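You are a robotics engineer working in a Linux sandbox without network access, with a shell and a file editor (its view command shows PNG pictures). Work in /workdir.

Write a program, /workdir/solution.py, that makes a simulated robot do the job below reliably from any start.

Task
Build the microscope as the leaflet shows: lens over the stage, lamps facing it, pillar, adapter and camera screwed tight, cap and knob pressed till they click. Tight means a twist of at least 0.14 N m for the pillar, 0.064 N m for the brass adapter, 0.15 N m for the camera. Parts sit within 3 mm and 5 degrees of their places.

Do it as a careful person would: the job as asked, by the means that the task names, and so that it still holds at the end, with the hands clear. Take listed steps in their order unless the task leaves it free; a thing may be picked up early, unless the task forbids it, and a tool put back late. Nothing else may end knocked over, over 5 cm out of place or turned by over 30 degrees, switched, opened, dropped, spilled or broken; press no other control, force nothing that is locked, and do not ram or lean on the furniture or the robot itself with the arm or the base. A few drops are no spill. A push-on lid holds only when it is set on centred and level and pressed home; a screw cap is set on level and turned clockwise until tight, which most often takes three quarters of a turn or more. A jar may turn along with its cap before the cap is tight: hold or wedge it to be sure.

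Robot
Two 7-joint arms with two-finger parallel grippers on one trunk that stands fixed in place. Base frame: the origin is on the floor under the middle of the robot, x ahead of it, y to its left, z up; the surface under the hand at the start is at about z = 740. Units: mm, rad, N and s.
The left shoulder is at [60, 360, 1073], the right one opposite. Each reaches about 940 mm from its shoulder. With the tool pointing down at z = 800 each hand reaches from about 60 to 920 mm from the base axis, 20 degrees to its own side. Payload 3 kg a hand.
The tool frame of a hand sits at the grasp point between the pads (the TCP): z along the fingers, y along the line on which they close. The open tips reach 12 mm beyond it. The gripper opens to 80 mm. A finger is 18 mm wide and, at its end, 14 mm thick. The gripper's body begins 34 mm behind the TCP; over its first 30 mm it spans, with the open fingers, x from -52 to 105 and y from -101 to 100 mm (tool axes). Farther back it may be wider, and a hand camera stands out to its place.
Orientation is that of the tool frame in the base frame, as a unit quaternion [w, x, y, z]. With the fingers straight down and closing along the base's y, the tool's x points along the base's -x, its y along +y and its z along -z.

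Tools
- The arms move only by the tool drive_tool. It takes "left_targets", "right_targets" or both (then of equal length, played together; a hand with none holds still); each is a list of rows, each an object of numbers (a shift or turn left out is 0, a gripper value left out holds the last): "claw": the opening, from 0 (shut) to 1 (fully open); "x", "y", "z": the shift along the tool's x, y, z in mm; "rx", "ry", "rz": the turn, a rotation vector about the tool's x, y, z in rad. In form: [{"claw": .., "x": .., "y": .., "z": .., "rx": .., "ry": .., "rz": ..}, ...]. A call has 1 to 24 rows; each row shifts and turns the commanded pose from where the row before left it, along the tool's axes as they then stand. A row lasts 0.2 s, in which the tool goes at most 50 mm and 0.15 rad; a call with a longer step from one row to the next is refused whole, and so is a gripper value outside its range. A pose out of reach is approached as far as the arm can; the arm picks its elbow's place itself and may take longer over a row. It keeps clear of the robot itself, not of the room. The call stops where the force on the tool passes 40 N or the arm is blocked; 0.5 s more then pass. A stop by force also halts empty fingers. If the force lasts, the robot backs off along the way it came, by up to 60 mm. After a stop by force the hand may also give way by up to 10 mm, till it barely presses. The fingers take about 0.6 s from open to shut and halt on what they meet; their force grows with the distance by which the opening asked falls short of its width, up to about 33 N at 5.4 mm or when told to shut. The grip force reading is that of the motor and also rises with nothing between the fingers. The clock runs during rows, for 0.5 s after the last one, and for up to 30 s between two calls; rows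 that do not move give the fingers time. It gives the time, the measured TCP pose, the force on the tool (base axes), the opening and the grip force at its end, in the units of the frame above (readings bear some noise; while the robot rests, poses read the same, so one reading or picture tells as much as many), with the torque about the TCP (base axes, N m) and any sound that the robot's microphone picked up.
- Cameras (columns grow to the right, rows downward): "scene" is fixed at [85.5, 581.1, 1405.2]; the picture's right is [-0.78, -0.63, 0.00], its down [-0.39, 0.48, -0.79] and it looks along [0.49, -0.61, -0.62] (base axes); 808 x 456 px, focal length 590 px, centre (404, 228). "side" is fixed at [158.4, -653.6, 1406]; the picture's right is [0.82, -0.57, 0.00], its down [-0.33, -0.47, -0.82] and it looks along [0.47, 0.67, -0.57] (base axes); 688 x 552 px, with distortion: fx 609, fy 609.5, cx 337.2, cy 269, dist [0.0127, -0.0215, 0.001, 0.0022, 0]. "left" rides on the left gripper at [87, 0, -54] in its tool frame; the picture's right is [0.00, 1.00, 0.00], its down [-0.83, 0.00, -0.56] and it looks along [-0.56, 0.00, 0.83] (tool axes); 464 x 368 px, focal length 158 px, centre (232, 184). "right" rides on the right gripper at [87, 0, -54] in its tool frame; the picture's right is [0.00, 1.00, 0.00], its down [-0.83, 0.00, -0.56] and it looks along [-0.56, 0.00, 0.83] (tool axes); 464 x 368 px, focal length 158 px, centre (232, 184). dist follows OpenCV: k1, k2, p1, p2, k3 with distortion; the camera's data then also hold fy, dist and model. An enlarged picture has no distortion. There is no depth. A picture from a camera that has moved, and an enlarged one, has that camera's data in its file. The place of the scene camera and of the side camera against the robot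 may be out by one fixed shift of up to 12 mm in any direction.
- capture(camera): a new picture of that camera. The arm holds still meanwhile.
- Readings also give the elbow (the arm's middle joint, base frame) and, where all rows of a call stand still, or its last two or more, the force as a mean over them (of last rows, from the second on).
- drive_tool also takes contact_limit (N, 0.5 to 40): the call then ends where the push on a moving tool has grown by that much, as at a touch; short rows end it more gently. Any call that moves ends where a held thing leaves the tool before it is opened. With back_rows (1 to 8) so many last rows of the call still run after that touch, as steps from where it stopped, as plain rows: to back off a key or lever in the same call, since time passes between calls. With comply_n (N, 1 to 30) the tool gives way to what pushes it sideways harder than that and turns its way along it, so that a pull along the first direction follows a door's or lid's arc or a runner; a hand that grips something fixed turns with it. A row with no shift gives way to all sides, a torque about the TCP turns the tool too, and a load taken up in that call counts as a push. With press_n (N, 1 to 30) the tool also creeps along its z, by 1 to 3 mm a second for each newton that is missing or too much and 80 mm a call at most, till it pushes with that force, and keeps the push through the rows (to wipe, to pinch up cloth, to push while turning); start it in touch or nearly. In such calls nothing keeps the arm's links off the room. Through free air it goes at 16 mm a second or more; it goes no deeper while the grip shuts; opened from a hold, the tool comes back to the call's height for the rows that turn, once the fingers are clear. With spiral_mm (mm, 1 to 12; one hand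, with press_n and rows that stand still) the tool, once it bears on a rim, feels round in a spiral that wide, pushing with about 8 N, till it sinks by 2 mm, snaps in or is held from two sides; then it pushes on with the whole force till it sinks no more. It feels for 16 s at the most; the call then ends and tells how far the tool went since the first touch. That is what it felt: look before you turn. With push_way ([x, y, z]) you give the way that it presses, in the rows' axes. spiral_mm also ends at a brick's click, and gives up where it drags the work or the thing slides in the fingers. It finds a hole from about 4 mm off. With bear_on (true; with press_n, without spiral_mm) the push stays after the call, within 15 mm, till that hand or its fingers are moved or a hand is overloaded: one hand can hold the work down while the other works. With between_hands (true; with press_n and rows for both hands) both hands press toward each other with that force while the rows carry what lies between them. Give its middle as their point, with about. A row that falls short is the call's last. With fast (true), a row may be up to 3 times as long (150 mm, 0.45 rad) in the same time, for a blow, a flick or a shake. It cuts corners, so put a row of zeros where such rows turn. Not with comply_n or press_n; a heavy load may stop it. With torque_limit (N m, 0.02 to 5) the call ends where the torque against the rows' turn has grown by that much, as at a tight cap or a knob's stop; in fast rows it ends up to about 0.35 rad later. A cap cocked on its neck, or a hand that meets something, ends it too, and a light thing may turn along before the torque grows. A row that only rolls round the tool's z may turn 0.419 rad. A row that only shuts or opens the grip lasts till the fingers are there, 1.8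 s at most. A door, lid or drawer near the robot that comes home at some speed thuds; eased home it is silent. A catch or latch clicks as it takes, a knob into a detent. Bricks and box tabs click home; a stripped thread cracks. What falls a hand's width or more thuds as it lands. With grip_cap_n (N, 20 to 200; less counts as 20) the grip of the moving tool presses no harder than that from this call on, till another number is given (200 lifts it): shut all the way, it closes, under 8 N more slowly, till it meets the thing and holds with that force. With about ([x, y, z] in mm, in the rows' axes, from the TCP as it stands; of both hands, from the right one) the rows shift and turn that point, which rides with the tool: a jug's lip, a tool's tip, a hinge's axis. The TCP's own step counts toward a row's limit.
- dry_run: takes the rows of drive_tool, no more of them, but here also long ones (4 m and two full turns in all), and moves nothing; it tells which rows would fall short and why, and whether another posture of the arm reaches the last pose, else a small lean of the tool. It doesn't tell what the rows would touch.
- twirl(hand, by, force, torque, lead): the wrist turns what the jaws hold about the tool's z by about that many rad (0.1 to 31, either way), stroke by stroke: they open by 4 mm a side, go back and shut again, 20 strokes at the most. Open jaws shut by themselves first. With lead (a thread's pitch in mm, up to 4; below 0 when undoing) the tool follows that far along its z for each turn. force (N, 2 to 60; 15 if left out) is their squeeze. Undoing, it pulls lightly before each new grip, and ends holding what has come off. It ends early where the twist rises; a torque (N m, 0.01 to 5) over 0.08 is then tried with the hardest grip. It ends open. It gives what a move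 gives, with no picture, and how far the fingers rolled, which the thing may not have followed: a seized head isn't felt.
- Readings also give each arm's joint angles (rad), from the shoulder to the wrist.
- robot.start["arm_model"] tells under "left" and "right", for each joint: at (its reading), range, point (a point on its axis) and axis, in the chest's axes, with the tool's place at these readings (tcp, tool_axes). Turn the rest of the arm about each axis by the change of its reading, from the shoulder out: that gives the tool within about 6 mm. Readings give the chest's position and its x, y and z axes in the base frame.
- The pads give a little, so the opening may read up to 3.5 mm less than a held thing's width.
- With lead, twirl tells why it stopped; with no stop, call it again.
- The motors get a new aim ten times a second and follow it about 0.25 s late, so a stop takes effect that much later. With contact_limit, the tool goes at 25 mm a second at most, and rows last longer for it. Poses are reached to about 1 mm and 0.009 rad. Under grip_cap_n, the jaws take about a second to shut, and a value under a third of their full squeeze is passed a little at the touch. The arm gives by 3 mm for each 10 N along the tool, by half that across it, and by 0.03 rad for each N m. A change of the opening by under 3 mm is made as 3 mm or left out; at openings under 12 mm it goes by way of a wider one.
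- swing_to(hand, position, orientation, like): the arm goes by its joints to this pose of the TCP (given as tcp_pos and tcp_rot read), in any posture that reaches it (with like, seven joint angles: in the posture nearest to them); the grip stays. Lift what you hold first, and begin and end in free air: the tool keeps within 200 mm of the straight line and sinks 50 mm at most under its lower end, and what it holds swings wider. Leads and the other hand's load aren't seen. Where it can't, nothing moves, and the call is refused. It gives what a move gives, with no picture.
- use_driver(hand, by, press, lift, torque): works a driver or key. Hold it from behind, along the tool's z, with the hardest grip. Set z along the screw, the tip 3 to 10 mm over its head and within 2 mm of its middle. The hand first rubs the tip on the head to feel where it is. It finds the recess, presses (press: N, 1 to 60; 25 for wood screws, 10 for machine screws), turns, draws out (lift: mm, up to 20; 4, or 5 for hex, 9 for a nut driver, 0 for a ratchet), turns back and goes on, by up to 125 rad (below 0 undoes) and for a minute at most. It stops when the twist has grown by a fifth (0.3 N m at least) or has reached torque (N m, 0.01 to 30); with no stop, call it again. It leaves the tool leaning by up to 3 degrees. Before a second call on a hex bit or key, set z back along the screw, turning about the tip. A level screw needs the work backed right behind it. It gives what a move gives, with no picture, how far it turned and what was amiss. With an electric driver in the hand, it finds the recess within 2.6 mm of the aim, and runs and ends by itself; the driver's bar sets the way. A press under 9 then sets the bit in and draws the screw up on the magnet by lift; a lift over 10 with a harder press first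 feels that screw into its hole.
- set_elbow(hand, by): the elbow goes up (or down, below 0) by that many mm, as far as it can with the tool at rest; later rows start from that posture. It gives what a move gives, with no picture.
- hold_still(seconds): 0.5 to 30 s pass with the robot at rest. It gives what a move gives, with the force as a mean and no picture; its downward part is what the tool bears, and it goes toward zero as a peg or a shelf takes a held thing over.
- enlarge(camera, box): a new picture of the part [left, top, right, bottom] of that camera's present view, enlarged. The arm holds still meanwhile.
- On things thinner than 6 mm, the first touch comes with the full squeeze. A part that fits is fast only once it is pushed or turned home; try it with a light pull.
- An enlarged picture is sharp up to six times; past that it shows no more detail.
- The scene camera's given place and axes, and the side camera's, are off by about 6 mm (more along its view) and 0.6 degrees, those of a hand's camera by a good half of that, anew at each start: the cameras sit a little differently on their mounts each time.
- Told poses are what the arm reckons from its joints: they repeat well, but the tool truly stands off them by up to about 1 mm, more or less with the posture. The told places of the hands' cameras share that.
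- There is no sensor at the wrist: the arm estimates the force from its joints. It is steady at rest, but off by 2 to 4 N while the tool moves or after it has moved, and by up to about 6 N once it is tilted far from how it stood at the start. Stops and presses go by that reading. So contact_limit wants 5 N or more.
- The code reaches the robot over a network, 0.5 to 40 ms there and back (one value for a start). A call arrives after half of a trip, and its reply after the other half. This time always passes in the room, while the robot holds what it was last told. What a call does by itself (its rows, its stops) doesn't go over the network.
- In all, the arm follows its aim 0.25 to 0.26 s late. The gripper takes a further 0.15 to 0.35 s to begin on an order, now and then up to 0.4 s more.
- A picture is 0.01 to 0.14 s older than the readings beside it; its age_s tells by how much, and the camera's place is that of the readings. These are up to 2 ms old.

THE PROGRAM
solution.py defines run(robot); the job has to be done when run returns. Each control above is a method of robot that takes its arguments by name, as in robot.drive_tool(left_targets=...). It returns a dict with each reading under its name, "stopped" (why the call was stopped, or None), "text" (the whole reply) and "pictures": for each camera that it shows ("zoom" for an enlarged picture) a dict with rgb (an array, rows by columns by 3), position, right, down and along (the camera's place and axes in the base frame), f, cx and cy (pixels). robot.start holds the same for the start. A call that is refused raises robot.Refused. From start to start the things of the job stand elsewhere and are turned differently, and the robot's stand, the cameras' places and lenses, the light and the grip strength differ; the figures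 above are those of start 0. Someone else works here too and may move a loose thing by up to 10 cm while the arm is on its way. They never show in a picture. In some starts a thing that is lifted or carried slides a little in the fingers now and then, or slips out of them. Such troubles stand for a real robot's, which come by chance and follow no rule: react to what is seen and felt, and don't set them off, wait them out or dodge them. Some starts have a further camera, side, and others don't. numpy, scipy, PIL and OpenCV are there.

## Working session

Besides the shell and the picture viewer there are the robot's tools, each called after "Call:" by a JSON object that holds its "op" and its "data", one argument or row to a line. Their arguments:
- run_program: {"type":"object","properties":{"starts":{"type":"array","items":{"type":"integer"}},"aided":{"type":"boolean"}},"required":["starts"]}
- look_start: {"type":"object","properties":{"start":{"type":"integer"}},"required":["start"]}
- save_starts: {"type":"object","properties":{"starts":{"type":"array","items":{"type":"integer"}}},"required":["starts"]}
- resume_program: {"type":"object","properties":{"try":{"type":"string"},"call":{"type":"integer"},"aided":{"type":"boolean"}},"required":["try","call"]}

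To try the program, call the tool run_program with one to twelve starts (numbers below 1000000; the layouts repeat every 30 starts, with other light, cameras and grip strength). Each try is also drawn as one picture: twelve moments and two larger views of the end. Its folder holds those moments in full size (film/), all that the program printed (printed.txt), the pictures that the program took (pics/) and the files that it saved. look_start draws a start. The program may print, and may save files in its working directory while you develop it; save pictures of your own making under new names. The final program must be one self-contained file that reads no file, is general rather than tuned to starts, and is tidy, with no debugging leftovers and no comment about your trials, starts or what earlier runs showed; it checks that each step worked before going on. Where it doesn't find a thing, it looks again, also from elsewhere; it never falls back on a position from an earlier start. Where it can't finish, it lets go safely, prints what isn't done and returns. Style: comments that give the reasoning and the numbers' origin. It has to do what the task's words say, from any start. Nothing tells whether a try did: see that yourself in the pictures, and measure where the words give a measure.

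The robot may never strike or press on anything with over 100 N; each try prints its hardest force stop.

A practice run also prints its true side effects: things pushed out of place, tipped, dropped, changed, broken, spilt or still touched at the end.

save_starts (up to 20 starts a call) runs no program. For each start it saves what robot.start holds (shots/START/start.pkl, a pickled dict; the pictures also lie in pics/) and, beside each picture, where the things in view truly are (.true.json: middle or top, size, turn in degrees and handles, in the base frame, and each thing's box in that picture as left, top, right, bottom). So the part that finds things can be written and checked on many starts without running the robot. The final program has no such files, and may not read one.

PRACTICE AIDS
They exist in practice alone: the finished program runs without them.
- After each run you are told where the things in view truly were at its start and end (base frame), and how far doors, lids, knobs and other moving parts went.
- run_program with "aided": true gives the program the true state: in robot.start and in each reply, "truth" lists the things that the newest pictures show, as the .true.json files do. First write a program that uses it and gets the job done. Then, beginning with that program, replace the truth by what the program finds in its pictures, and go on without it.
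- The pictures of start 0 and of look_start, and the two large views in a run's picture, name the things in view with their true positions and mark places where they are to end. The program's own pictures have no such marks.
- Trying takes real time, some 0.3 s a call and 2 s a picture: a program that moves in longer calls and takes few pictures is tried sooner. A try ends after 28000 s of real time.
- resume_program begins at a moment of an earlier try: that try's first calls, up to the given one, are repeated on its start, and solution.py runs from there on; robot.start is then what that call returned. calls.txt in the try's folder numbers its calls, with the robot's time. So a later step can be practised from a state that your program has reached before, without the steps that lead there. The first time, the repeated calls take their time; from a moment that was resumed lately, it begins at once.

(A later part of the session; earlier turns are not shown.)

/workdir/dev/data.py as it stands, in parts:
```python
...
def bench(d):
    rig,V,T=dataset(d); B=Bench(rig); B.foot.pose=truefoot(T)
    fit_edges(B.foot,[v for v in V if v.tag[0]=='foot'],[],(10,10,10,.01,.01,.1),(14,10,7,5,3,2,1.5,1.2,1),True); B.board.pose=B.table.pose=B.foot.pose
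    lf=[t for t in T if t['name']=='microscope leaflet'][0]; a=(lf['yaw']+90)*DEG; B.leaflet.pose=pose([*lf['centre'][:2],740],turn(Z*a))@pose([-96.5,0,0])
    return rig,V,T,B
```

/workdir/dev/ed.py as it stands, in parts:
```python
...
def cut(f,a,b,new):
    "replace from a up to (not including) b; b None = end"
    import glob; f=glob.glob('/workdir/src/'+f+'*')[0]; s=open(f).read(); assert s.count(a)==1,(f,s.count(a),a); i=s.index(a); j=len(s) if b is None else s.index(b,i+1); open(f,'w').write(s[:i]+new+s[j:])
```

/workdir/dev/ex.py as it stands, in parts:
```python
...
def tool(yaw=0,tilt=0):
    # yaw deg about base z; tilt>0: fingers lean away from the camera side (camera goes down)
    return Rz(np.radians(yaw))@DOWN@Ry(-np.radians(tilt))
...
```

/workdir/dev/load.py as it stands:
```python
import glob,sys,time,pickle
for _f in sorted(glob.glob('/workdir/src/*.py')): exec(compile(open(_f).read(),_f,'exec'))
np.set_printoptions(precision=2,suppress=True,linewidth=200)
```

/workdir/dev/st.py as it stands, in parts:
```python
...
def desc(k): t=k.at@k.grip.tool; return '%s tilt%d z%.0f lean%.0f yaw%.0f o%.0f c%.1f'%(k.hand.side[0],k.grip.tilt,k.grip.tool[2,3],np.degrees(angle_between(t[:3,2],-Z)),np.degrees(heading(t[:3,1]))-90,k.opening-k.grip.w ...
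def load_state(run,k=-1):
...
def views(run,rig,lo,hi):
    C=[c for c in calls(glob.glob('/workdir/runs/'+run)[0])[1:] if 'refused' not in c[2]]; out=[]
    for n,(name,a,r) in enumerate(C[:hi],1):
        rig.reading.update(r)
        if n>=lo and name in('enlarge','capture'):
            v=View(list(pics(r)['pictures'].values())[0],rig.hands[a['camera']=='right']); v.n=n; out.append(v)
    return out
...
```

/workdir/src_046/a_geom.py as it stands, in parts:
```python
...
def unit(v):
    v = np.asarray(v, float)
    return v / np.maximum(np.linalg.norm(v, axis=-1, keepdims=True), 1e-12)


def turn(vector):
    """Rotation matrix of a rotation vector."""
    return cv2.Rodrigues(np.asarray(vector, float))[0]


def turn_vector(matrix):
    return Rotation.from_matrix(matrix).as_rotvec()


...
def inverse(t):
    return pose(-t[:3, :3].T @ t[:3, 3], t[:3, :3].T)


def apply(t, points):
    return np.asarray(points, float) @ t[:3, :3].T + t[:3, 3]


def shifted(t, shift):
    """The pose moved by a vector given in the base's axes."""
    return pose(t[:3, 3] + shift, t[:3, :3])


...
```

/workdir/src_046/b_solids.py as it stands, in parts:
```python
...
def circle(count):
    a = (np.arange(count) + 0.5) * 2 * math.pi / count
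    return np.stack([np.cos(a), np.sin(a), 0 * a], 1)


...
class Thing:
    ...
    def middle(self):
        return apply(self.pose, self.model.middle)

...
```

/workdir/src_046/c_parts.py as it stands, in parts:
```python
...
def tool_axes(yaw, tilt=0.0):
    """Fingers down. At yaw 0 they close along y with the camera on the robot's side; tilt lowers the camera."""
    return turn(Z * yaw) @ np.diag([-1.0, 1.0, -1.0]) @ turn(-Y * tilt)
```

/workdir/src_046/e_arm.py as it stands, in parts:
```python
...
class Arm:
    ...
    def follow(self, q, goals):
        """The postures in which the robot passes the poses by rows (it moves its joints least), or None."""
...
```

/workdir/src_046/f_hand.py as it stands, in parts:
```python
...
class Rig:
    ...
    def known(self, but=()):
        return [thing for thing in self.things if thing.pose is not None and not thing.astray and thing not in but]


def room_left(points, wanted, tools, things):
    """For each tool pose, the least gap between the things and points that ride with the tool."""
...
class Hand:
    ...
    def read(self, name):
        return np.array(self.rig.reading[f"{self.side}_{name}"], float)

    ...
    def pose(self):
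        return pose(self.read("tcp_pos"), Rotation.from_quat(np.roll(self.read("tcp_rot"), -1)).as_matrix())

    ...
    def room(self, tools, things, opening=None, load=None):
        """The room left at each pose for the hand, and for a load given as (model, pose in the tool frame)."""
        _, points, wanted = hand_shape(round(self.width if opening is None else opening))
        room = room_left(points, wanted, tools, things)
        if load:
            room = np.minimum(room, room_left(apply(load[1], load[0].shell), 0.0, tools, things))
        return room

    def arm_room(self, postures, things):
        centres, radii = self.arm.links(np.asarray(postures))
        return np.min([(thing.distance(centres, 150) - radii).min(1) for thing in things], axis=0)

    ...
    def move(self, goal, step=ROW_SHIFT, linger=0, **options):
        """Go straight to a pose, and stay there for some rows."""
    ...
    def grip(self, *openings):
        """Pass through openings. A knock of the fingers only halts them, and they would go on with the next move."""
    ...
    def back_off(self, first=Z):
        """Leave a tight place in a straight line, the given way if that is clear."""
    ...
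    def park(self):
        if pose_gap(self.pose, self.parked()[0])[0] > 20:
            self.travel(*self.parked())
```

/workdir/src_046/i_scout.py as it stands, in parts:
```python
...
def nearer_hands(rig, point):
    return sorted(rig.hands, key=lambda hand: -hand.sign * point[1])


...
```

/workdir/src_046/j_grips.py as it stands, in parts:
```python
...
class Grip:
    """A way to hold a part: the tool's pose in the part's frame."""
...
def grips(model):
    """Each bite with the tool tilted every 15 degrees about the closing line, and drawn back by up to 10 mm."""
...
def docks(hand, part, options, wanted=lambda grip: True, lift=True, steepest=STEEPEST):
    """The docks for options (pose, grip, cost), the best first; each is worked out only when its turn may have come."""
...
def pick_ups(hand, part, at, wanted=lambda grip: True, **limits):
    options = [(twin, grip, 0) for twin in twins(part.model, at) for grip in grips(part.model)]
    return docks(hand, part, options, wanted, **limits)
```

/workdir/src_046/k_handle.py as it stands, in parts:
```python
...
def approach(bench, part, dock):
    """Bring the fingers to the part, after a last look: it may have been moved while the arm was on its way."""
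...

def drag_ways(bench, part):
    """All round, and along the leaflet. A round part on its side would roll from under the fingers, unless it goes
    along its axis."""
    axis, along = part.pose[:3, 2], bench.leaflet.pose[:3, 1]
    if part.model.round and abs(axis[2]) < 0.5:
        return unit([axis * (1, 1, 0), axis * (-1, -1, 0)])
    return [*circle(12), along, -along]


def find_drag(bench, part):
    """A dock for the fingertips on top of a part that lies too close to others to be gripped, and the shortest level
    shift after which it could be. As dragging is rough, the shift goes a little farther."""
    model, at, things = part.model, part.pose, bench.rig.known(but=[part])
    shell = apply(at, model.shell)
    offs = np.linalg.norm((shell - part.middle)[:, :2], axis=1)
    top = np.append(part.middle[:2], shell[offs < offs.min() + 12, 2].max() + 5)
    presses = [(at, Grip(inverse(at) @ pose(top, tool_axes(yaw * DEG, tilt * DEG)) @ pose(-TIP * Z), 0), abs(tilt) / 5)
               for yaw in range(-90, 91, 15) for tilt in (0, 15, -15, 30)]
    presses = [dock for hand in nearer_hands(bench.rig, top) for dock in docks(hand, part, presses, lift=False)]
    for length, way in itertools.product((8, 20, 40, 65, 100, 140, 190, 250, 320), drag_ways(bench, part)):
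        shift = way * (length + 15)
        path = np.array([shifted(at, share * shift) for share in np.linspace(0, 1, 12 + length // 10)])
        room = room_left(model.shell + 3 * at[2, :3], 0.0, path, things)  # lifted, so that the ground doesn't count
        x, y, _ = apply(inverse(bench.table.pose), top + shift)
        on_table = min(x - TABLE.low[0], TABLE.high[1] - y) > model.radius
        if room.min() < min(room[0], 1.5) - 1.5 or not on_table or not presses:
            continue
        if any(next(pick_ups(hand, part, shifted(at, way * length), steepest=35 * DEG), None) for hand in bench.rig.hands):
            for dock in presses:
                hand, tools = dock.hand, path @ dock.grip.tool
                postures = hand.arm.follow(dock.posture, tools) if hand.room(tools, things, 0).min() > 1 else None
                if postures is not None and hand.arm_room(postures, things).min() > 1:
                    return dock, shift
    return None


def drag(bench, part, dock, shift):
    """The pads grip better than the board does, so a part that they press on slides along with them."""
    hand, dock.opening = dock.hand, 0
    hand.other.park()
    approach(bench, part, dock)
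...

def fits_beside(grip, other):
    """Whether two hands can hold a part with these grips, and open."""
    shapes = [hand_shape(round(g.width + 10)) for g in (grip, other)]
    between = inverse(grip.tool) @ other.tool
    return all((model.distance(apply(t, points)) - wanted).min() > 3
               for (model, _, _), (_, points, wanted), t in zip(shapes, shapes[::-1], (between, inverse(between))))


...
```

View /workdir/pics/t28.png

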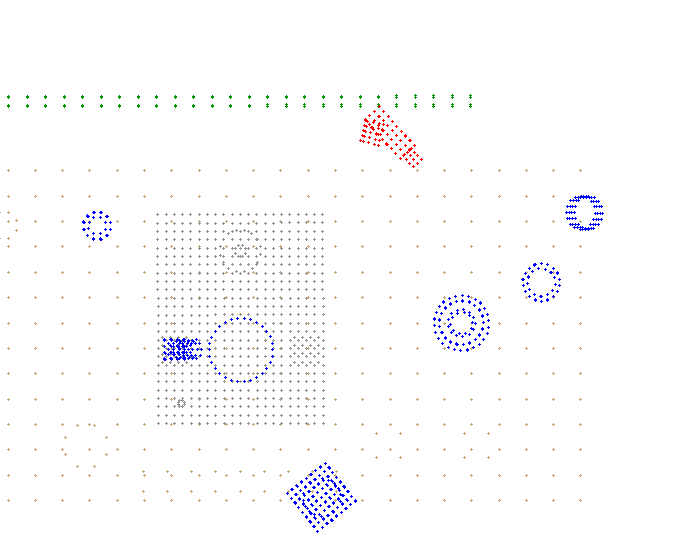

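```bash
cd /workdir; cat src/f_hand.py; cat > dev/t28b.py <<'E'
exec(open('/workdir/dev/st.py').read())
for n in (365,426):
    rig,B,steps=load_state('045_start208',n)
    bi=inverse(B.board.pose)
    lamp=steps[2].part
    print(n,apply(bi,lamp.middle).round(), (bi@lamp.pose)[:3,2].round(2),(bi@lamp.pose)[:3,0].round(2))
    h=rig.hands[1]; things=rig.known(but=[lamp])
    for skew in (0,-10,10,-20,20):
        row=[]
        for roll in (0,-8,8,-16,16):
            best=(-99,)
            for g in grips(LAMP):
                if g.lengthwise: continue
                piv=pose(Z*7)
                t=lamp.pose@g.tool@piv@pose(rotation=turn(Z*skew*DEG)@turn(X*roll*DEG))@inverse(piv)
                if t[2,2]>-0.5: continue
                o=g.width+8+abs(skew)*0.3
                r={th.name:h.room([t],[th],o)[0] for th in things if th.name in('table','board','leaflet','foot')}
                k=min(r,key=r.get)
                if r[k]>best[0]: best=(round(r[k],1),k,g.tilt,round(g.tool[2,3]))
            row.append(best)
        print(skew,row)
E
OMP_NUM_THREADS=1 python3 dev/t28b.py | sed 's/np.float64//g'
```

```text
# ----------------------------------------------------------------------------
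# Moving the arms. The robot keeps clear of itself only, so each move is checked
# here against all that is known to stand in the room.
# ----------------------------------------------------------------------------

FREE_AIR = 25.0  # room kept around a swinging hand, whose path is known only roughly
HORIZON = 60.0   # room beyond this is not told apart
ROW_SHIFT, ROW_TURN, ROWS = 40.0, 0.14, 24  # just under what drive_tool takes
PARKING = {"left": (400, 500, 1150), "right": (400, -500, 1150)}  # out of the other hand's way and view
# The robot's platform with its mast and the two arms' bases.
TRUNK = Model([Box((-200, 190), (-520, 520), (0, 745), BLACK), Cylinder(90, 740, 1800, BLACK, frame=pose((-50, 0, 0)))]
              + [Cylinder(190, 740, 1000, LIGHT, frame=pose((60, y, 0))) for y in (360, -360)])


class Trouble(Exception):
    """Something went wrong that a new look and a new try may mend."""


class Refusal(Trouble):
    """The robot would not take a call, and nothing has moved."""


class Bump(Trouble):
    """The robot ended a move because the force on the tool passed its limit."""


class Rig:
    """The robot, its newest readings, and the things in the room."""

    def __init__(self, robot):
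        self.robot, self.reading = robot, dict(robot.start)
        self.random = np.random.default_rng(0)
        self.clicks = 0
        self.things = [Thing("trunk", TRUNK, np.eye(4))]
        self.hands = left, right = Hand(self, "left"), Hand(self, "right")
        left.other, right.other = right, left

    def call(self, control, **arguments):
        try:
            reply = getattr(self.robot, control)(**arguments)
        except self.robot.Refused as reason:
            raise Refusal(f"{control} was refused: {reason}") from None
        self.reading.update(reply)
        self.clicks += bool(re.search(r"heard:.*(snap|click)", reply["text"]))
        for hand in self.hands:
            if hand.held:
                hand.held.pose = hand.pose @ hand.hold
        return reply

    def rest(self, seconds=0.6):
        """The arms settle within about a second of a move's last row."""
        self.call("hold_still", seconds=seconds)

    def known(self, but=()):
        return [thing for thing in self.things if thing.pose is not None and not thing.astray and thing not in but]


def room_left(points, wanted, tools, things):
    """For each tool pose, the least gap between the things and points that ride with the tool."""
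    tools = np.asarray(tools)
    middle = (points.min(0) + points.max(0)) / 2
    reach = np.linalg.norm(points - middle, axis=1).max() + HORIZON
    middles = tools[:, :3, :3] @ middle + tools[:, :3, 3]
    room = np.full(len(tools), HORIZON)
    for thing in things:
        near = (thing.distance(middles, 0) < reach) & (room > -10)
        if near.any():
            placed = points @ tools[near, :3, :3].transpose(0, 2, 1) + tools[near, None, :3, 3]
            room[near] = np.minimum(room[near], (thing.distance(placed, HORIZON) - wanted).min(1))
    return room


class Hand:
    """One arm with its gripper, its camera, and what it holds."""

    def __init__(self, rig, side):
        self.rig, self.side, self.sign, self.other = rig, side, 1 if side == "left" else -1, None
        chest = pose(rig.reading["chest position"], np.transpose(rig.reading["chest axes"]))
        self.arm = Arm(rig.reading["arm_model"][side], chest, self.sign)
        self.aim = self.pose              # the commanded pose, from which rows start
        self.wide = rig.reading["pictures"][side]                # the camera's data, not enlarged
        self.lens = inverse(self.pose) @ camera_pose(self.wide)  # its told pose in the tool frame
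        self.mount = np.eye(4)            # its true pose in the told one
        self.cast = np.array([0, 0, 5.1])  # its colour cast and exposure, as MATERIALS counts them
        self.held = self.hold = None      # the thing in the fingers, and its pose in the tool frame
        self.dock = None                  # where and how it was taken
        self.mishaps = []                 # tool poses at which taking or placing a thing has failed
        self.leaning = False              # the last move had the arm touch something

    def read(self, name):
        return np.array(self.rig.reading[f"{self.side}_{name}"], float)

    @property
    def pose(self):
        return pose(self.read("tcp_pos"), Rotation.from_quat(np.roll(self.read("tcp_rot"), -1)).as_matrix())

    @property
    def posture(self):
        return self.read("joint angles")

    @property
    def width(self):
        return float(self.read("width"))

    # ---- Room

    def body(self, tool=None, posture=None, opening=None):
        """The hand and the arm as things, as they stand or as they would."""
        _, (points,), (axes,) = self.arm.forward((self.posture if posture is None else posture)[None])
        shoulder, elbow, wrist, flange = points[[0, 3, 4, 6]]
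        links = [Cylinder(2 * radius, -0.7 * radius, np.linalg.norm(b - a) + 0.7 * radius, LIGHT,
                          frame=pose(a, shortest_turn(Z, b - a)))
                 for a, b, radius in ((shoulder, elbow, 80), (elbow, wrist, 80), (wrist, flange, 60),
                                      (wrist, wrist - 90 * self.sign * axes[5], 58))]
        shape = hand_shape(round(self.width if opening is None else opening))[0]
        return [Thing("hand", shape, self.pose if tool is None else tool), Thing("arm", Model(links), np.eye(4))]

    def obstacles(self):
        return self.rig.known(but=[self.held]) + self.other.body()

    def room(self, tools, things, opening=None, load=None):
        """The room left at each pose for the hand, and for a load given as (model, pose in the tool frame)."""
        _, points, wanted = hand_shape(round(self.width if opening is None else opening))
        room = room_left(points, wanted, tools, things)
        if load:
            room = np.minimum(room, room_left(apply(load[1], load[0].shell), 0.0, tools, things))
        return room

    def arm_room(self, postures, things):
        centres, radii = self.arm.links(np.asarray(postures))
        return np.min([(thing.distance(centres, 150) - radii).min(1) for thing in things], axis=0)

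    @property
    def load(self):
        return (self.held.model, self.hold) if self.held else None

    def way_out(self, tool, posture, way, things, opening=None, load=None):
        """The straight path from a pose into free air as (poses, postures), or None if it gets tighter on the way."""
        distances = np.r_[0:20:4, 20:330:12]
        path = np.array([shifted(tool, unit(way) * d) for d in distances])
        room = self.room(path, things, opening, load)
        free = np.flatnonzero(room >= FREE_AIR + 3)
        if not len(free) or room[:free[0] + 1].min() < min(room[0] - 0.7, 1.5):
            return None
        path = path[:free[0] + 1]
        postures = self.arm.follow(posture, path)
        if postures is None:
            return None
        arm_room = self.arm_room(postures, things)
        return (path, postures) if arm_room.min() > min(arm_room[0] - 3, 0) else None

    # ---- Moves

    def _order(self, control, aim, **arguments):
        """Send a move and keep track of where the robot aims. Raises on the stops that nobody asked for."""
        start, leant = self.pose, self.leaning
        reply = self.rig.call(control, **arguments)
        stop, self.leaning = reply["stopped"] or "", "leant on" in reply["text"]
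        self.aim = self.pose if stop or "press_n" in arguments else aim
        if self.held and ("left the tool" in stop or self.width < 0.5 * self.dock.grip.width):
            raise self.lose()
        if self.leaning and not leant:  # the way that it came is the only one known to be free
            self.mishaps.append(self.dock.at @ self.dock.grip.tool if self.held else self.pose)
            way = (start - self.pose)[:3, 3]
            self.move(shifted(self.pose, unit(way) * min(np.linalg.norm(way), 30)), step=10)
            raise Trouble(f"the {self.side} arm touched something")
        if "passed its limit" in stop or "blocked" in stop:
            raise Bump(f"the {self.side} hand ran into something")
        gap, twist = pose_gap(self.pose, self.aim)
        if gap > 20 or "out of reach" in reply["text"] and (gap > 4 or twist > 0.05):
            self.aim = self.pose
            raise Trouble(f"the {self.side} hand fell {gap:.0f} mm short of its aim")
        return stop

    def lose(self):
        part, self.held = self.held, None
        part.astray = True
        return Trouble(f"the {part.name} slipped out of the {self.side} hand")

    def drive(self, rows, aim, **options):
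        return self._order("drive_tool", aim, **{f"{self.side}_targets": rows}, **options)

    def follow(self, path, **options):
        """Pass through poses that lie a row apart. Gives the reason if a limit ended the move."""
        for first in range(0, len(path), ROWS):
            poses = [self.aim, *path[first:first + ROWS]]
            steps = [inverse(a) @ b for a, b in zip(poses, poses[1:])]
            rows = [dict(zip(("x", "y", "z", "rx", "ry", "rz"), np.r_[s[:3, 3], turn_vector(s[:3, :3])].round(5).tolist()))
                    for s in steps]
            stop = self.drive(rows, poses[-1], **options)
            if stop:
                return stop
        return ""

    def move(self, goal, step=ROW_SHIFT, linger=0, **options):
        """Go straight to a pose, and stay there for some rows."""
        start = self.aim
        shift, spin = goal[:3, 3] - start[:3, 3], turn_vector(start[:3, :3].T @ goal[:3, :3])
        count = max(1, math.ceil(np.linalg.norm(shift) / step), math.ceil(np.linalg.norm(spin) / ROW_TURN))

        def between(share):
            return pose(start[:3, 3] + share * shift, start[:3, :3] @ turn(share * spin))

        stop = self.follow([between(min(1, (i + 1) / count)) for i in range(count + linger)], **options)
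        if "row's line" in stop:  # after a touch the robot aims at the nearest point of its way
            self.aim = between((self.aim[:3, 3] - start[:3, 3]) @ shift / max(shift @ shift, 1e-6))
        return stop

    def grip(self, *openings):
        """Pass through openings. A knock of the fingers only halts them, and they would go on with the next move."""
        rows = [{"claw": float(np.clip(opening / FULL_OPENING, 0, 1))} for opening in openings]
        for _ in range(2):
            with contextlib.suppress(Bump):
                return self.drive(rows, self.aim)
            rows = rows[-1:]
        self.drive([{"claw": min(1.0, (self.width + 8) / FULL_OPENING)}], self.aim)
        raise Trouble(f"the {self.side} hand's fingers are blocked")

    def shut_on(self, width):
        """Shut in the least steps that the gripper makes, so that the first finger to touch doesn't knock the part."""
        self.grip(*[width + step for step in (6, 3, 0, -3) if width + step < self.width - 2], 0)

    def release(self, opening):
        """What is left of the arm's spring kicks the part, so it is kept caged between the pads for a moment."""
        width, self.held = self.width, None
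        self.grip(width - 3, width, width + 3)
        self.rig.rest()
        self.grip(max(opening, width + 6))

    def swing(self, tool, posture):
        quaternion = np.roll(Rotation.from_matrix(tool[:3, :3]).as_quat(), 1)
        self._order("swing_to", tool, hand=self.side, position=tool[:3, 3].tolist(), orientation=quaternion.tolist(),
                    like=posture.tolist())

    def back_off(self, first=Z):
        """Leave a tight place in a straight line, the given way if that is clear."""
        things, back = self.obstacles(), -self.aim[:3, 2]
        for way in (first, Z, back, Z + back, Z - X, -X, Z + Y, Z - Y, Y, -Y):
            found = np.linalg.norm(way) > 0.1 and self.way_out(self.aim, self.posture, way, things, load=self.load)
            if found:
                if len(found[0]) > 1:
                    self.move(found[0][-1], step=25)
                return
        self.move(shifted(self.aim, unit(first) * 60), step=10, contact_limit=10)

    def _leg(self, a, b, things, slack):
        """The way between two postures with all joints in step, as (poses, postures, room); None if it isn't clear."""
        postures = np.linspace(a, b, 3 + int(np.abs(b - a).max() / 0.05))
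        tools = self.arm.forward(postures)[0]
        if self.arm_room(postures, things).min() < slack[1]:
            return None
        room = self.room(tools, things, load=self.load)
        return (tools, postures, room) if room.min() >= slack[0] else None

    def _route(self, goal):
        """Clear legs to a posture, by A* over raised copies of both ends and random postures near them."""
        things, ends = self.obstacles(), np.array([self.posture, goal])
        tools = self.arm.forward(ends)[0]
        slack = (min(FREE_AIR - 5, self.room(tools, things, load=self.load).min() - 2),
                 min(10, self.arm_room(ends, things).min() - 5))
        stops = list(ends) + [self.parked()[1]]
        for tool, posture in zip(tools, ends):
            for way in (Z, Z - X):
                raised = self.arm.follow(posture, [shifted(tool, way * d) for d in (50, 110, 190)])
                stops += [] if raised is None else list(raised)
        for extra in (0, 40):
            blend = self.rig.random.uniform(size=(extra, 1))
            noise = self.rig.random.normal(size=(extra, 7)) * 0.35 - 0.25 * np.eye(7)[1]
            stops += list(np.clip(blend * ends[0] + (1 - blend) * ends[1] + noise, self.arm.low, self.arm.high))
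            queue, reached = [(0.0, 0.0, 0, 0)], {}
            while queue and 1 not in reached:
                _, cost, stop, before = heapq.heappop(queue)
                leg = stop not in reached and (stop == 0 or self._leg(stops[before], stops[stop], things, slack))
                if leg:
                    reached[stop] = reached[before] + [leg] if stop else []
                    for i, posture in enumerate(stops):
                        so_far = cost + np.linalg.norm(posture - stops[stop]) + 0.2
                        heapq.heappush(queue, (so_far + np.linalg.norm(goal - posture), so_far, i, stop))
            if 1 in reached:
                return reached[1]
        raise Trouble(f"no clear way for the {self.side} arm")

    def travel(self, tool, posture):
        """Go through free air to a pose, in swings so short that a straight path would be clear as well."""
        self.back_off()
        swings = []
        for tools, postures, room in self._route(posture):
            places, first = tools[:, :3, 3], 0
            while first < len(places) - 1:
                last = len(places) - 1
                while last > first + 1:
                    chord = np.linspace(places[first], places[last], last - first + 1)
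                    bulge = np.linalg.norm(places[first:last + 1] - chord, axis=1)
                    if (bulge < 0.7 * room[first:last + 1]).all():
                        break
                    last -= 1
                swings.append((tools[first + 1:last + 1], postures[last]))
                first = last
        swings[-1][0][-1] = tool  # the arm model is good to a millimetre only
        for tools, goal in swings:
            try:
                self.swing(tools[-1], goal)
            except Refusal:
                for waypoint in tools:
                    self.move(waypoint)

    @functools.lru_cache(maxsize=None)
    def parked(self):
        tool = pose(PARKING[self.side], tool_axes(0))
        return tool, self.arm.solve([tool])[0][0]

    def park(self):
        if pose_gap(self.pose, self.parked()[0])[0] > 20:
            self.travel(*self.parked())
365 [ 188. -135.  -16.] [0.74 0.67 0.02] [-0.67  0.74 -0.01]
0 [((-0.2), 'board', -120, 18), ((-0.7), 'board', -105, 20), ((-0.7), 'board', 105, 20), ((-4.3), 'leaflet', 105, 20), ((-4.3), 'leaflet', -105, 20)]
-10 [((-2.4), 'board', -120, 18), ((-4.2), 'table', -120, 18), ((-3.3), 'board', -135, 16), ((-5.8), 'board', 120, 19), ((-3.3), 'leaflet', -135, 18)]
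10 [((1.6), 'board', 105, 20), ((0.6), 'table', -120, 18), ((1.8), 'table', 90, 23), ((-3.9), 'leaflet', 90, 23), ((-5.2), 'leaflet', -75, 25)]
-20 [((-4.4), 'leaflet', -120, 18), ((-4.8), 'leaflet', 105, 22), ((-4.2), 'table', -135, 16), ((-4.6), 'leaflet', -90, 23), ((-4.4), 'leaflet', -105, 20)]
20 [((4.7), 'board', 90, 23), ((1.8), 'table', 90, 23), ((2.2), 'table', 105, 20), ((-0.4), 'table', -120, 18), ((-1.7), 'table', 105, 20)]
426 [ 187. -135.  -16.] [0.74 0.67 0.01] [-0.67  0.74 -0.  ]
0 [((-0.6), 'board', -120, 18), ((-1.0), 'board', -105, 20), ((-1.0), 'board', 105, 20), ((-4.4), 'leaflet', 105, 20), ((-5.0), 'leaflet', -105, 20)]
-10 [((-2.6), 'board', -120, 18), ((-4.2), 'table', -105, 21), ((-3.8), 'leaflet', -135, 16), ((-5.3), 'table', 105, 21), ((-4.1), 'table', -135, 18)]
10 [((1.2), 'board', 105, 20), ((0.3), 'table', -120, 18), ((1.6), 'table', 90, 23), ((-3.7), 'leaflet', 90, 23), ((-5.0), 'leaflet', -75, 26)]
-20 [((-3.8), 'table', -120, 18), ((-4.8), 'leaflet', -90, 23), ((-4.4), 'table', -135, 16), ((-5.0), 'board', 120, 18), ((-4.6), 'leaflet', -120, 18)]
20 [((4.3), 'board', 90, 23), ((1.2), 'table', 90, 23), ((1.9), 'table', 105, 20), ((-0.8), 'table', -120, 18), ((-2.0), 'table', 105, 20)]
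```

```bash
cd /workdir; python3 dev/cl.py 045_start208 228 236 | cut -c1-260; cat > dev/t28c.py <<'E'
exec(open('/workdir/dev/st.py').read())
from PIL import Image
rig,B,steps=load_state('045_start208',426)
vs=views('045_start208',rig,212,230)+views('045_start208',rig,366,376)
print([v.n for v in vs])
ims=[Image.fromarray((255*(v.rgb/255.)**0.7).astype('u1')).resize((464,368)) for v in vs]
ims=ims[-8:]
W=Image.new('RGB',(464*4,368*2))
for i,m in enumerate(ims): W.paste(m,(464*(i%4),368*(i//4)))
W.resize((1500,595)).save('/workdir/pics/t28.png')
E
OMP_NUM_THREADS=1 python3 dev/t28c.py
```

```text
228 hold_ l 0  | [ 400.   499.7 1150.1] yaw90 ax [0.1 0. ] F [-1.  0. -0.] T-0.01 w72.5  
230 drive r 1  | [715.2 -24.2 805.8] yaw90 ax [0. 0.] F [-1. -0.  0.] T-0.13 w0.0  
231 drive r 1 z32 conta=8.0 | [714.9 -23.5 774.5] yaw90 ax [0. 0.] F [-0. -0.  1.] T-0.04 w0.0  
232 drive r 5 z10 conta=6.0 | [714.8 -23.8 770. ] yaw90 ax [0. 0.] F [ 0. -0.  1.] T-0.02 w0.0 row  the force on the tool changed b
233 drive r 1 z3.2 | [714.8 -23.8 770. ] yaw90 ax [0. 0.] F [-3. -2.  7.] T-0.02 w0.0  
234 drive r 24 y-71.3 conta=16.0 | [714.9 -65.7 770.1] yaw90 ax [ 0.  -0.1] F [-0. -2.  1.] T-0.14 w0.0 row  the force on the tool changed b
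235 drive r 2 y-0.06 z-32 | [715.1 -64.5 801.6] yaw90 ax [0. 0.] F [-1. -0. -1.] T-0.19 w0.0  
236 drive r 1 claw1 | [715.  -64.7 801.7] yaw90 ax [0. 0.] F [-1. -0. -1.] T-0.17 w80.0  
[220, 224, 229, 371, 375]
```

View /workdir/pics/t28.png

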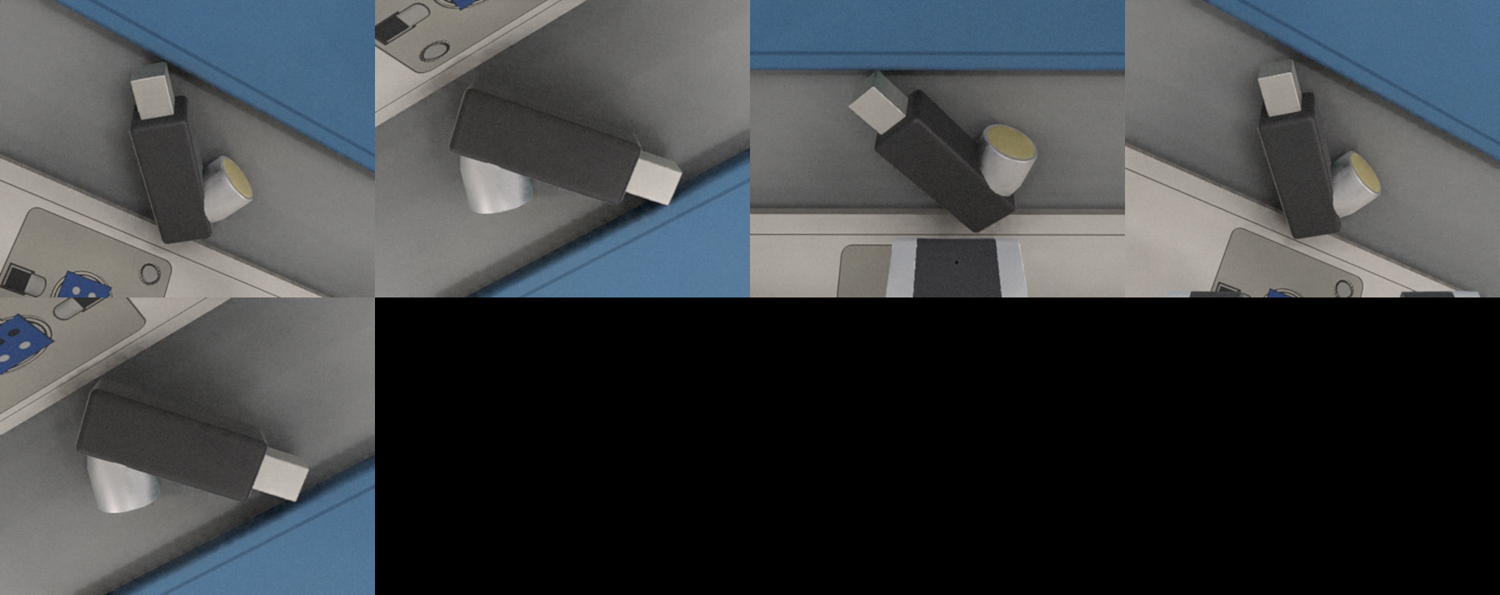

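```bash
cd /workdir; grep -h -A4 '] drag ' runs/04*/log.txt runs/03*/log.txt | grep -v '~' | cut -c1-150 | head -40; cat > dev/t28d.py <<'E'
exec(open('/workdir/dev/st.py').read())
rig,B,steps=load_state('045_start208',426)
part=steps[2].part; bench=B
model, at, things = part.model, part.pose, bench.rig.known(but=[part])
shell = apply(at, model.shell)
offs = np.linalg.norm((shell - part.middle)[:, :2], axis=1)
top = np.append(part.middle[:2], shell[offs < offs.min() + 12, 2].max() + 5)
presses = [(at, Grip(inverse(at) @ pose(top, tool_axes(yaw * DEG, tilt * DEG)) @ pose(-TIP * Z), 0), abs(tilt) / 5)
           for yaw in range(-90, 91, 15) for tilt in (0, 15, -15, 30)]
presses = [dock for hand in nearer_hands(bench.rig, top) for dock in docks(hand, part, presses, lift=False)]
print(len(presses))
along=B.leaflet.pose[:3,1]
for way in (along,-along):
  for length in (40,65,100,140,190,250,320):
    shift = way * (length + 15)
    path = np.array([shifted(at, share * shift) for share in np.linspace(0, 1, 12 + length // 10)])
    room = room_left(model.shell + 3 * at[2, :3], 0.0, path, things)
    print(way.round(),length,room[0].round(1),room.min().round(1),[desc(d) for h in rig.hands for d in itertools.islice(pick_ups(h, part, shifted(at, way * length), steepest=35 * DEG),1)])
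E
OMP_NUM_THREADS=1 python3 dev/t28d.py
```

```text
[224 t311] drag lamp [715.  -24.  748.2] t89 r tilt0 z31 lean0 yaw0 o14 c0.0
[232 t332]    ! r [714.8 -23.8 770. ] F [ 0. -0.  1.] w0.0 stopped in row 5 (right hand): the force on the tool changed by as muc 
[234 t336]    ! r [714.9 -65.7 770.1] F [-0. -2.  1.] w0.0 stopped in row 16 (right hand): the force on the tool changed by as mu 
[242 t345] search_around lamp [ 715.1 -229.   748.4] t89
--
[146 t197] drag lamp [749.7 -30.2 755.1] t96 r tilt0 z28 lean0 yaw30 o14 c0.0
[153 t218]    ! r [749.7 -30.5 777.6] F [-0. -1.  1.] w0.0 stopped in row 4 (right hand): the force on the tool changed by as muc 
[154 t219]    ! r [765.2 -14.2 769.9] F [-2. -2.  3.] w0.0  
[162 t229] locate lamp [753.3 -28.8 748.4] t90 -> 
--
[172 t240] drag lamp [ 479.8 -130.9  757.1] t90 r tilt0 z31 lean0 yaw0 o14 c0.0
[179 t259]    ! r [ 480.4 -131.   778.7] F [-0. -1. -1.] w0.0 stopped in row 4 (right hand): the force on the tool changed by as muc 
[180 t261]    ! r [ 486.6 -149.2  778.6] F [-4.  5.  8.] w0.0  
[188 t269] locate lamp [ 485.8 -147.8  757.3] t90 -> 
--
[212 t300] drag lamp [ 509.2 -323.9  757.2] t105 r tilt0 z23 lean0 yaw0 o14 c0.0
[219 t313]    ! r [ 509.2 -323.6  778.4] F [ 1. -1. -0.] w0.0 stopped in row 4 (right hand): the force on the tool changed by as muc 
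[220 t316]    ! r [ 537.4 -316.7  760.6] F [-0. -1. -0.] w5.8 stopped in row 16 (right hand): the force on the tool passed its limit 
[220 t316] Trouble: the right hand ran into something.
--
[246 t377] drag lamp [ 507.6 -331.5  755. ] t102 r tilt0 z25 lean0 yaw0 o14 c0.0
[253 t393]    ! r [ 508.2 -330.6  780.2] F [ 1. -2.  2.] w0.0 stopped in row 3 (right hand): the force on the tool changed by as muc 
[254 t396]    ! r [ 503.6 -310.8  778.5] F [ 2. -7.  8.] w0.5  
[262 t404] locate lamp [ 504.6 -316.8  756. ] t90 -> 
24
[-0.  1. -0.] 40 -0.0 -0.0 []
[-0.  1. -0.] 65 -0.0 -0.0 []
[-0.  1. -0.] 100 -0.0 -0.0 []
[-0.  1. -0.] 140 -0.0 -0.0 []
[-0.  1. -0.] 190 -0.0 -0.0 []
[-0.  1. -0.] 250 -0.0 -0.0 []
[-0.  1. -0.] 320 -0.0 -0.0 []
[ 0. -1.  0.] 40 -0.0 -0.0 []
[ 0. -1.  0.] 65 -0.0 -0.0 []
[ 0. -1.  0.] 100 -0.0 -0.0 []
[ 0. -1.  0.] 140 -0.0 -0.0 []
[ 0. -1.  0.] 190 -0.0 -2.2 ['r tilt90 z23 lean0 yaw42 o14 c0.3']
[ 0. -1.  0.] 250 -0.0 -2.2 ['r tilt90 z23 lean0 yaw42 o14 c0.0']
[ 0. -1.  0.] 320 -0.0 -2.2 ['r tilt90 z23 lean0 yaw42 o14 c0.0']
```

```bash
cd /workdir; cat dev/ed.py; cat > /tmp/e.py <<'E'
exec(open('/workdir/dev/ed.py').read())
cut('k_','def drag_ways','def fits_beside','''def drag_ways(bench, part):
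    """Directions all round and along the leaflet, each with a twist; sliding, a part turns easily. A round part on
    its side would roll from under the fingers, unless it goes straight along its axis."""
    axis, along = part.pose[:3, 2], bench.leaflet.pose[:3, 1]
    if part.model.round and abs(axis[2]) < 0.5:
        return [(unit(axis * (sign, sign, 0)), 0) for sign in (1, -1)]
    twists = [0] if part.model.round else [0, 0.6, -0.6]
    return [(way, twist) for twist in twists for way in (along, -along, *circle(12))]


def find_drag(bench, part):
    """A dock for the fingertips on top of a part that lies too close to others to be gripped, and the shortest level
    motion after which it could be. As dragging is rough, the motion goes a little farther."""
    model, at, things = part.model, part.pose, bench.rig.known(but=[part])
    shell = apply(at, model.shell)
    offs = np.linalg.norm((shell - part.middle)[:, :2], axis=1)
    top = np.append(part.middle[:2], shell[offs < offs.min() + 12, 2].max() + 5)
    presses = [(at, Grip(inverse(at) @ pose(top, tool_axes(yaw * DEG, tilt * DEG)) @ pose(-TIP * Z), 0), abs(tilt) / 5)
               for yaw in range(-90, 91, 15) for tilt in (0, 15, -15, 30)]
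    presses = [dock for hand in nearer_hands(bench.rig, top) for dock in docks(hand, part, presses, lift=False)]
    for length, (way, twist) in itertools.product((8, 20, 40, 65, 100, 135, 170, 210, 260), drag_ways(bench, part)):
        def motion(share):
            return pose(top + share * (length + 15) * way, turn(share * twist * Z)) @ pose(-top)

        path = np.array([motion(share) @ at for share in np.linspace(0, 1, 12 + length // 10)])
        room = room_left(model.shell + 3 * at[2, :3], 0.0, path, things)  # lifted, so that the ground doesn't count
        x, y, _ = apply(inverse(bench.table.pose) @ motion(1), top)
        on_table = min(x - TABLE.low[0], TABLE.high[1] - y) > model.radius
        if room.min() < min(room[0], 1.5) - 1.5 or not on_table or not presses or abs(twist) > length / 60:
            continue
        enough = motion(length / (length + 15)) @ at
        if any(next(pick_ups(hand, part, enough, steepest=35 * DEG), None) for hand in bench.rig.hands):
            for dock in presses:
                hand, tools = dock.hand, path @ dock.grip.tool
                postures = hand.arm.follow(dock.posture, tools) if hand.room(tools, things, 0).min() > 1 else None
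                if postures is not None and hand.arm_room(postures, things).min() > 1:
                    return dock, motion(1)
    return None


def drag(bench, part, dock, motion):
    """The pads grip better than the board does, so a part that they press on slides along with them."""
    hand, dock.opening = dock.hand, 0
    hand.other.park()
    approach(bench, part, dock)
    hand.move(shifted(hand.aim, -10 * Z), step=2, contact_limit=0.75 * TOUCH)
    hand.move(shifted(hand.aim, -GIVE * TOUCH * Z))
    under = inverse(hand.pose) @ part.pose
    hand.move(motion @ hand.aim, step=3, contact_limit=3 * TOUCH)
    hand.aim, part.pose = hand.pose, hand.pose @ under
    hand.back_off()
    hand.grip(FULL_OPENING)


''')
E
python3 /tmp/e.py; cat > dev/t28e.py <<'E'
exec(open('/workdir/dev/st.py').read())
import time
rig,B,steps=load_state('045_start208',426)
part=steps[2].part; p0=part.pose
for dy in (0,26):
    part.pose=shifted(p0,(-2*(dy>0),dy,0)); t=time.time()
    r=find_drag(B,part)
    print(desc(r[0]),(apply(r[1],part.middle)-part.middle).round(),np.degrees(turn_vector(r[1][:3,:3])).round(),time.time()-t)
E
OMP_NUM_THREADS=1 python3 dev/t28e.py
```

```text
def sub(f,a,b):
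    f='/workdir/src/'+f; import glob; f=glob.glob(f+'*')[0]; s=open(f).read(); assert s.count(a)==1,(f,s.count(a),a); open(f,'w').write(s.replace(a,b))
def cut(f,a,b,new):
    "replace from a up to (not including) b; b None = end"
    import glob; f=glob.glob('/workdir/src/'+f+'*')[0]; s=open(f).read(); assert s.count(a)==1,(f,s.count(a),a); i=s.index(a); j=len(s) if b is None else s.index(b,i+1); open(f,'w').write(s[:i]+new+s[j:])
r tilt0 z31 lean0 yaw-15 o14 c0.0 [-0. 55. -0.] [ 0.  0. 34.] 1.988318920135498
r tilt0 z31 lean0 yaw-15 o14 c0.0 [-0. 55. -0.] [ 0.  0. 34.] 1.7475676536560059
```

```bash
cd /workdir; cat dev/build.py; python3 dev/build.py; awk 'length>120{print FILENAME":"FNR": "$0}' src/*.py | cut -c1-175; python3 -m pyflakes final.py 2>&1 | head; wc final.py
```

```text
import glob
head='''"""Builds the microscope that the leaflet shows, with two arms and their cameras.

Every part is modelled by simple solids. Colour tells roughly where a part lies, and its edges in enlarged pictures
from the hands tell exactly. The same solids serve to choose grips and to keep the arms clear of everything. Each step
of the leaflet is then: find the part, take it (turning it over or handing it on if need be), line it up by sight,
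put it in by feel, press or screw it home, and inspect it. Whatever goes wrong raises Trouble, after which the step is
taken up again from a new look. Lengths are in mm, angles in rad, forces in N; poses are 4 x 4 matrices.
"""
'''
src='\n\n'.join(open(f).read().strip('\n')+'\n' for f in sorted(glob.glob('/workdir/src/*.py')))
open('/workdir/final.py','w').write(head+'\n'+src)
src/c_parts.py:48: KNOB = Model([Cylinder(21.7, 0, 16.8, BLACK, fillet=0.8), Cylinder(16, 16.6, 17, LIGHT)], [((0, 0, 0), 6.5)], round_=True)
src/d_vision.py:222:         full = 0.75 * areas.sum() * (0.3 + len(views))  # the mean outline is a quarter of the surface; the most gain is 3
src/d_vision.py:226:             placed, facing, total = points @ rotations + poses[:, None, :3, 3], normals @ rotations, np.zeros(len(poses))
src/f_hand.py:188:             rows = [dict(zip(("x", "y", "z", "rx", "ry", "rz"), np.r_[s[:3, 3], turn_vector(s[:3, :3])].round(5).tolist()))
src/h_bench.py:105:         guesses = self.find_level(LEAFLET_ON_MAT, views, self.area(LEAFLET_AREA), height, np.arange(-24, 25, 3) * DEG, 8)
src/i_scout.py:7: UNSEEN_TABLE = Model([Box((250, 700), (-1000, 1000), (600, 935), MAT), Box((700, 1200), (-1000, 1000), (600, 1015), MAT)])
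src/i_scout.py:13:     """The first look round: the foot, the cameras' mounts, the leaflet, the parts. Each attempt looks from elsewhere."""
src/i_scout.py:36:                 views.append(snap(hand, apply(at, [(x, y, z) for x, z in ((200, -24), (380, 240)) for y in (-310, 310)]), 0))
src/i_scout.py:49:     cells = [apply(bench.board.pose, (x, hand.sign * y, -10)) for x, y in ((-70, 90), (-70, 270), (145, 270), (145, 90))]
src/j_grips.py:60:     return [at @ pose(model.middle, turn(Z * spin) @ same) @ pose(-model.middle) for same in model.alike for spin in spins]
src/j_grips.py:64:     """A hand at a part. Its straight ways, with open fingers and with the part, end at a (pose, posture) in free air."""
src/j_grips.py:90:         loaded = empty and lift and hand.way_out(tool, posture, up, things, grip.width, (part.model, inverse(grip.tool)))
src/k_handle.py:260:     ats = np.array([pose(place - rotation @ part.model.middle, rotation) for place, rotation in zip(places[order], rotations)])
src/k_handle.py:264:             batch = batch[hand.room(ats[batch] @ g.tool, things, g.width + 14, (part.model, inverse(g.tool))) >= FREE_AIR + 3]
src/m_fetch.py:63:         if part not in bench.fixed and part.model is not PILLAR and (part.pose is None or bench.behind_foot(part.middle)):
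src/m_fetch.py:102:         owns = sorted((g for g in grips(model) if g.builds and abs(g.tilt) <= tilt), key=lambda g: g.cost + abs(g.tilt) / 60)
src/n_insert.py:95:             if q is None or hand.arm_room(q, things)[0] < 5 or not hand.arm.low[6] + 0.1 < q[0, 6] < hand.arm.high[6] - 0.1:
src/o_run.py:64:     swings it a little, so it is centred closely only with the last; the first attempts aim at half of what is allowed."""
python3.13: No module named pyflakes
  2566  17421 134777 final.py
```

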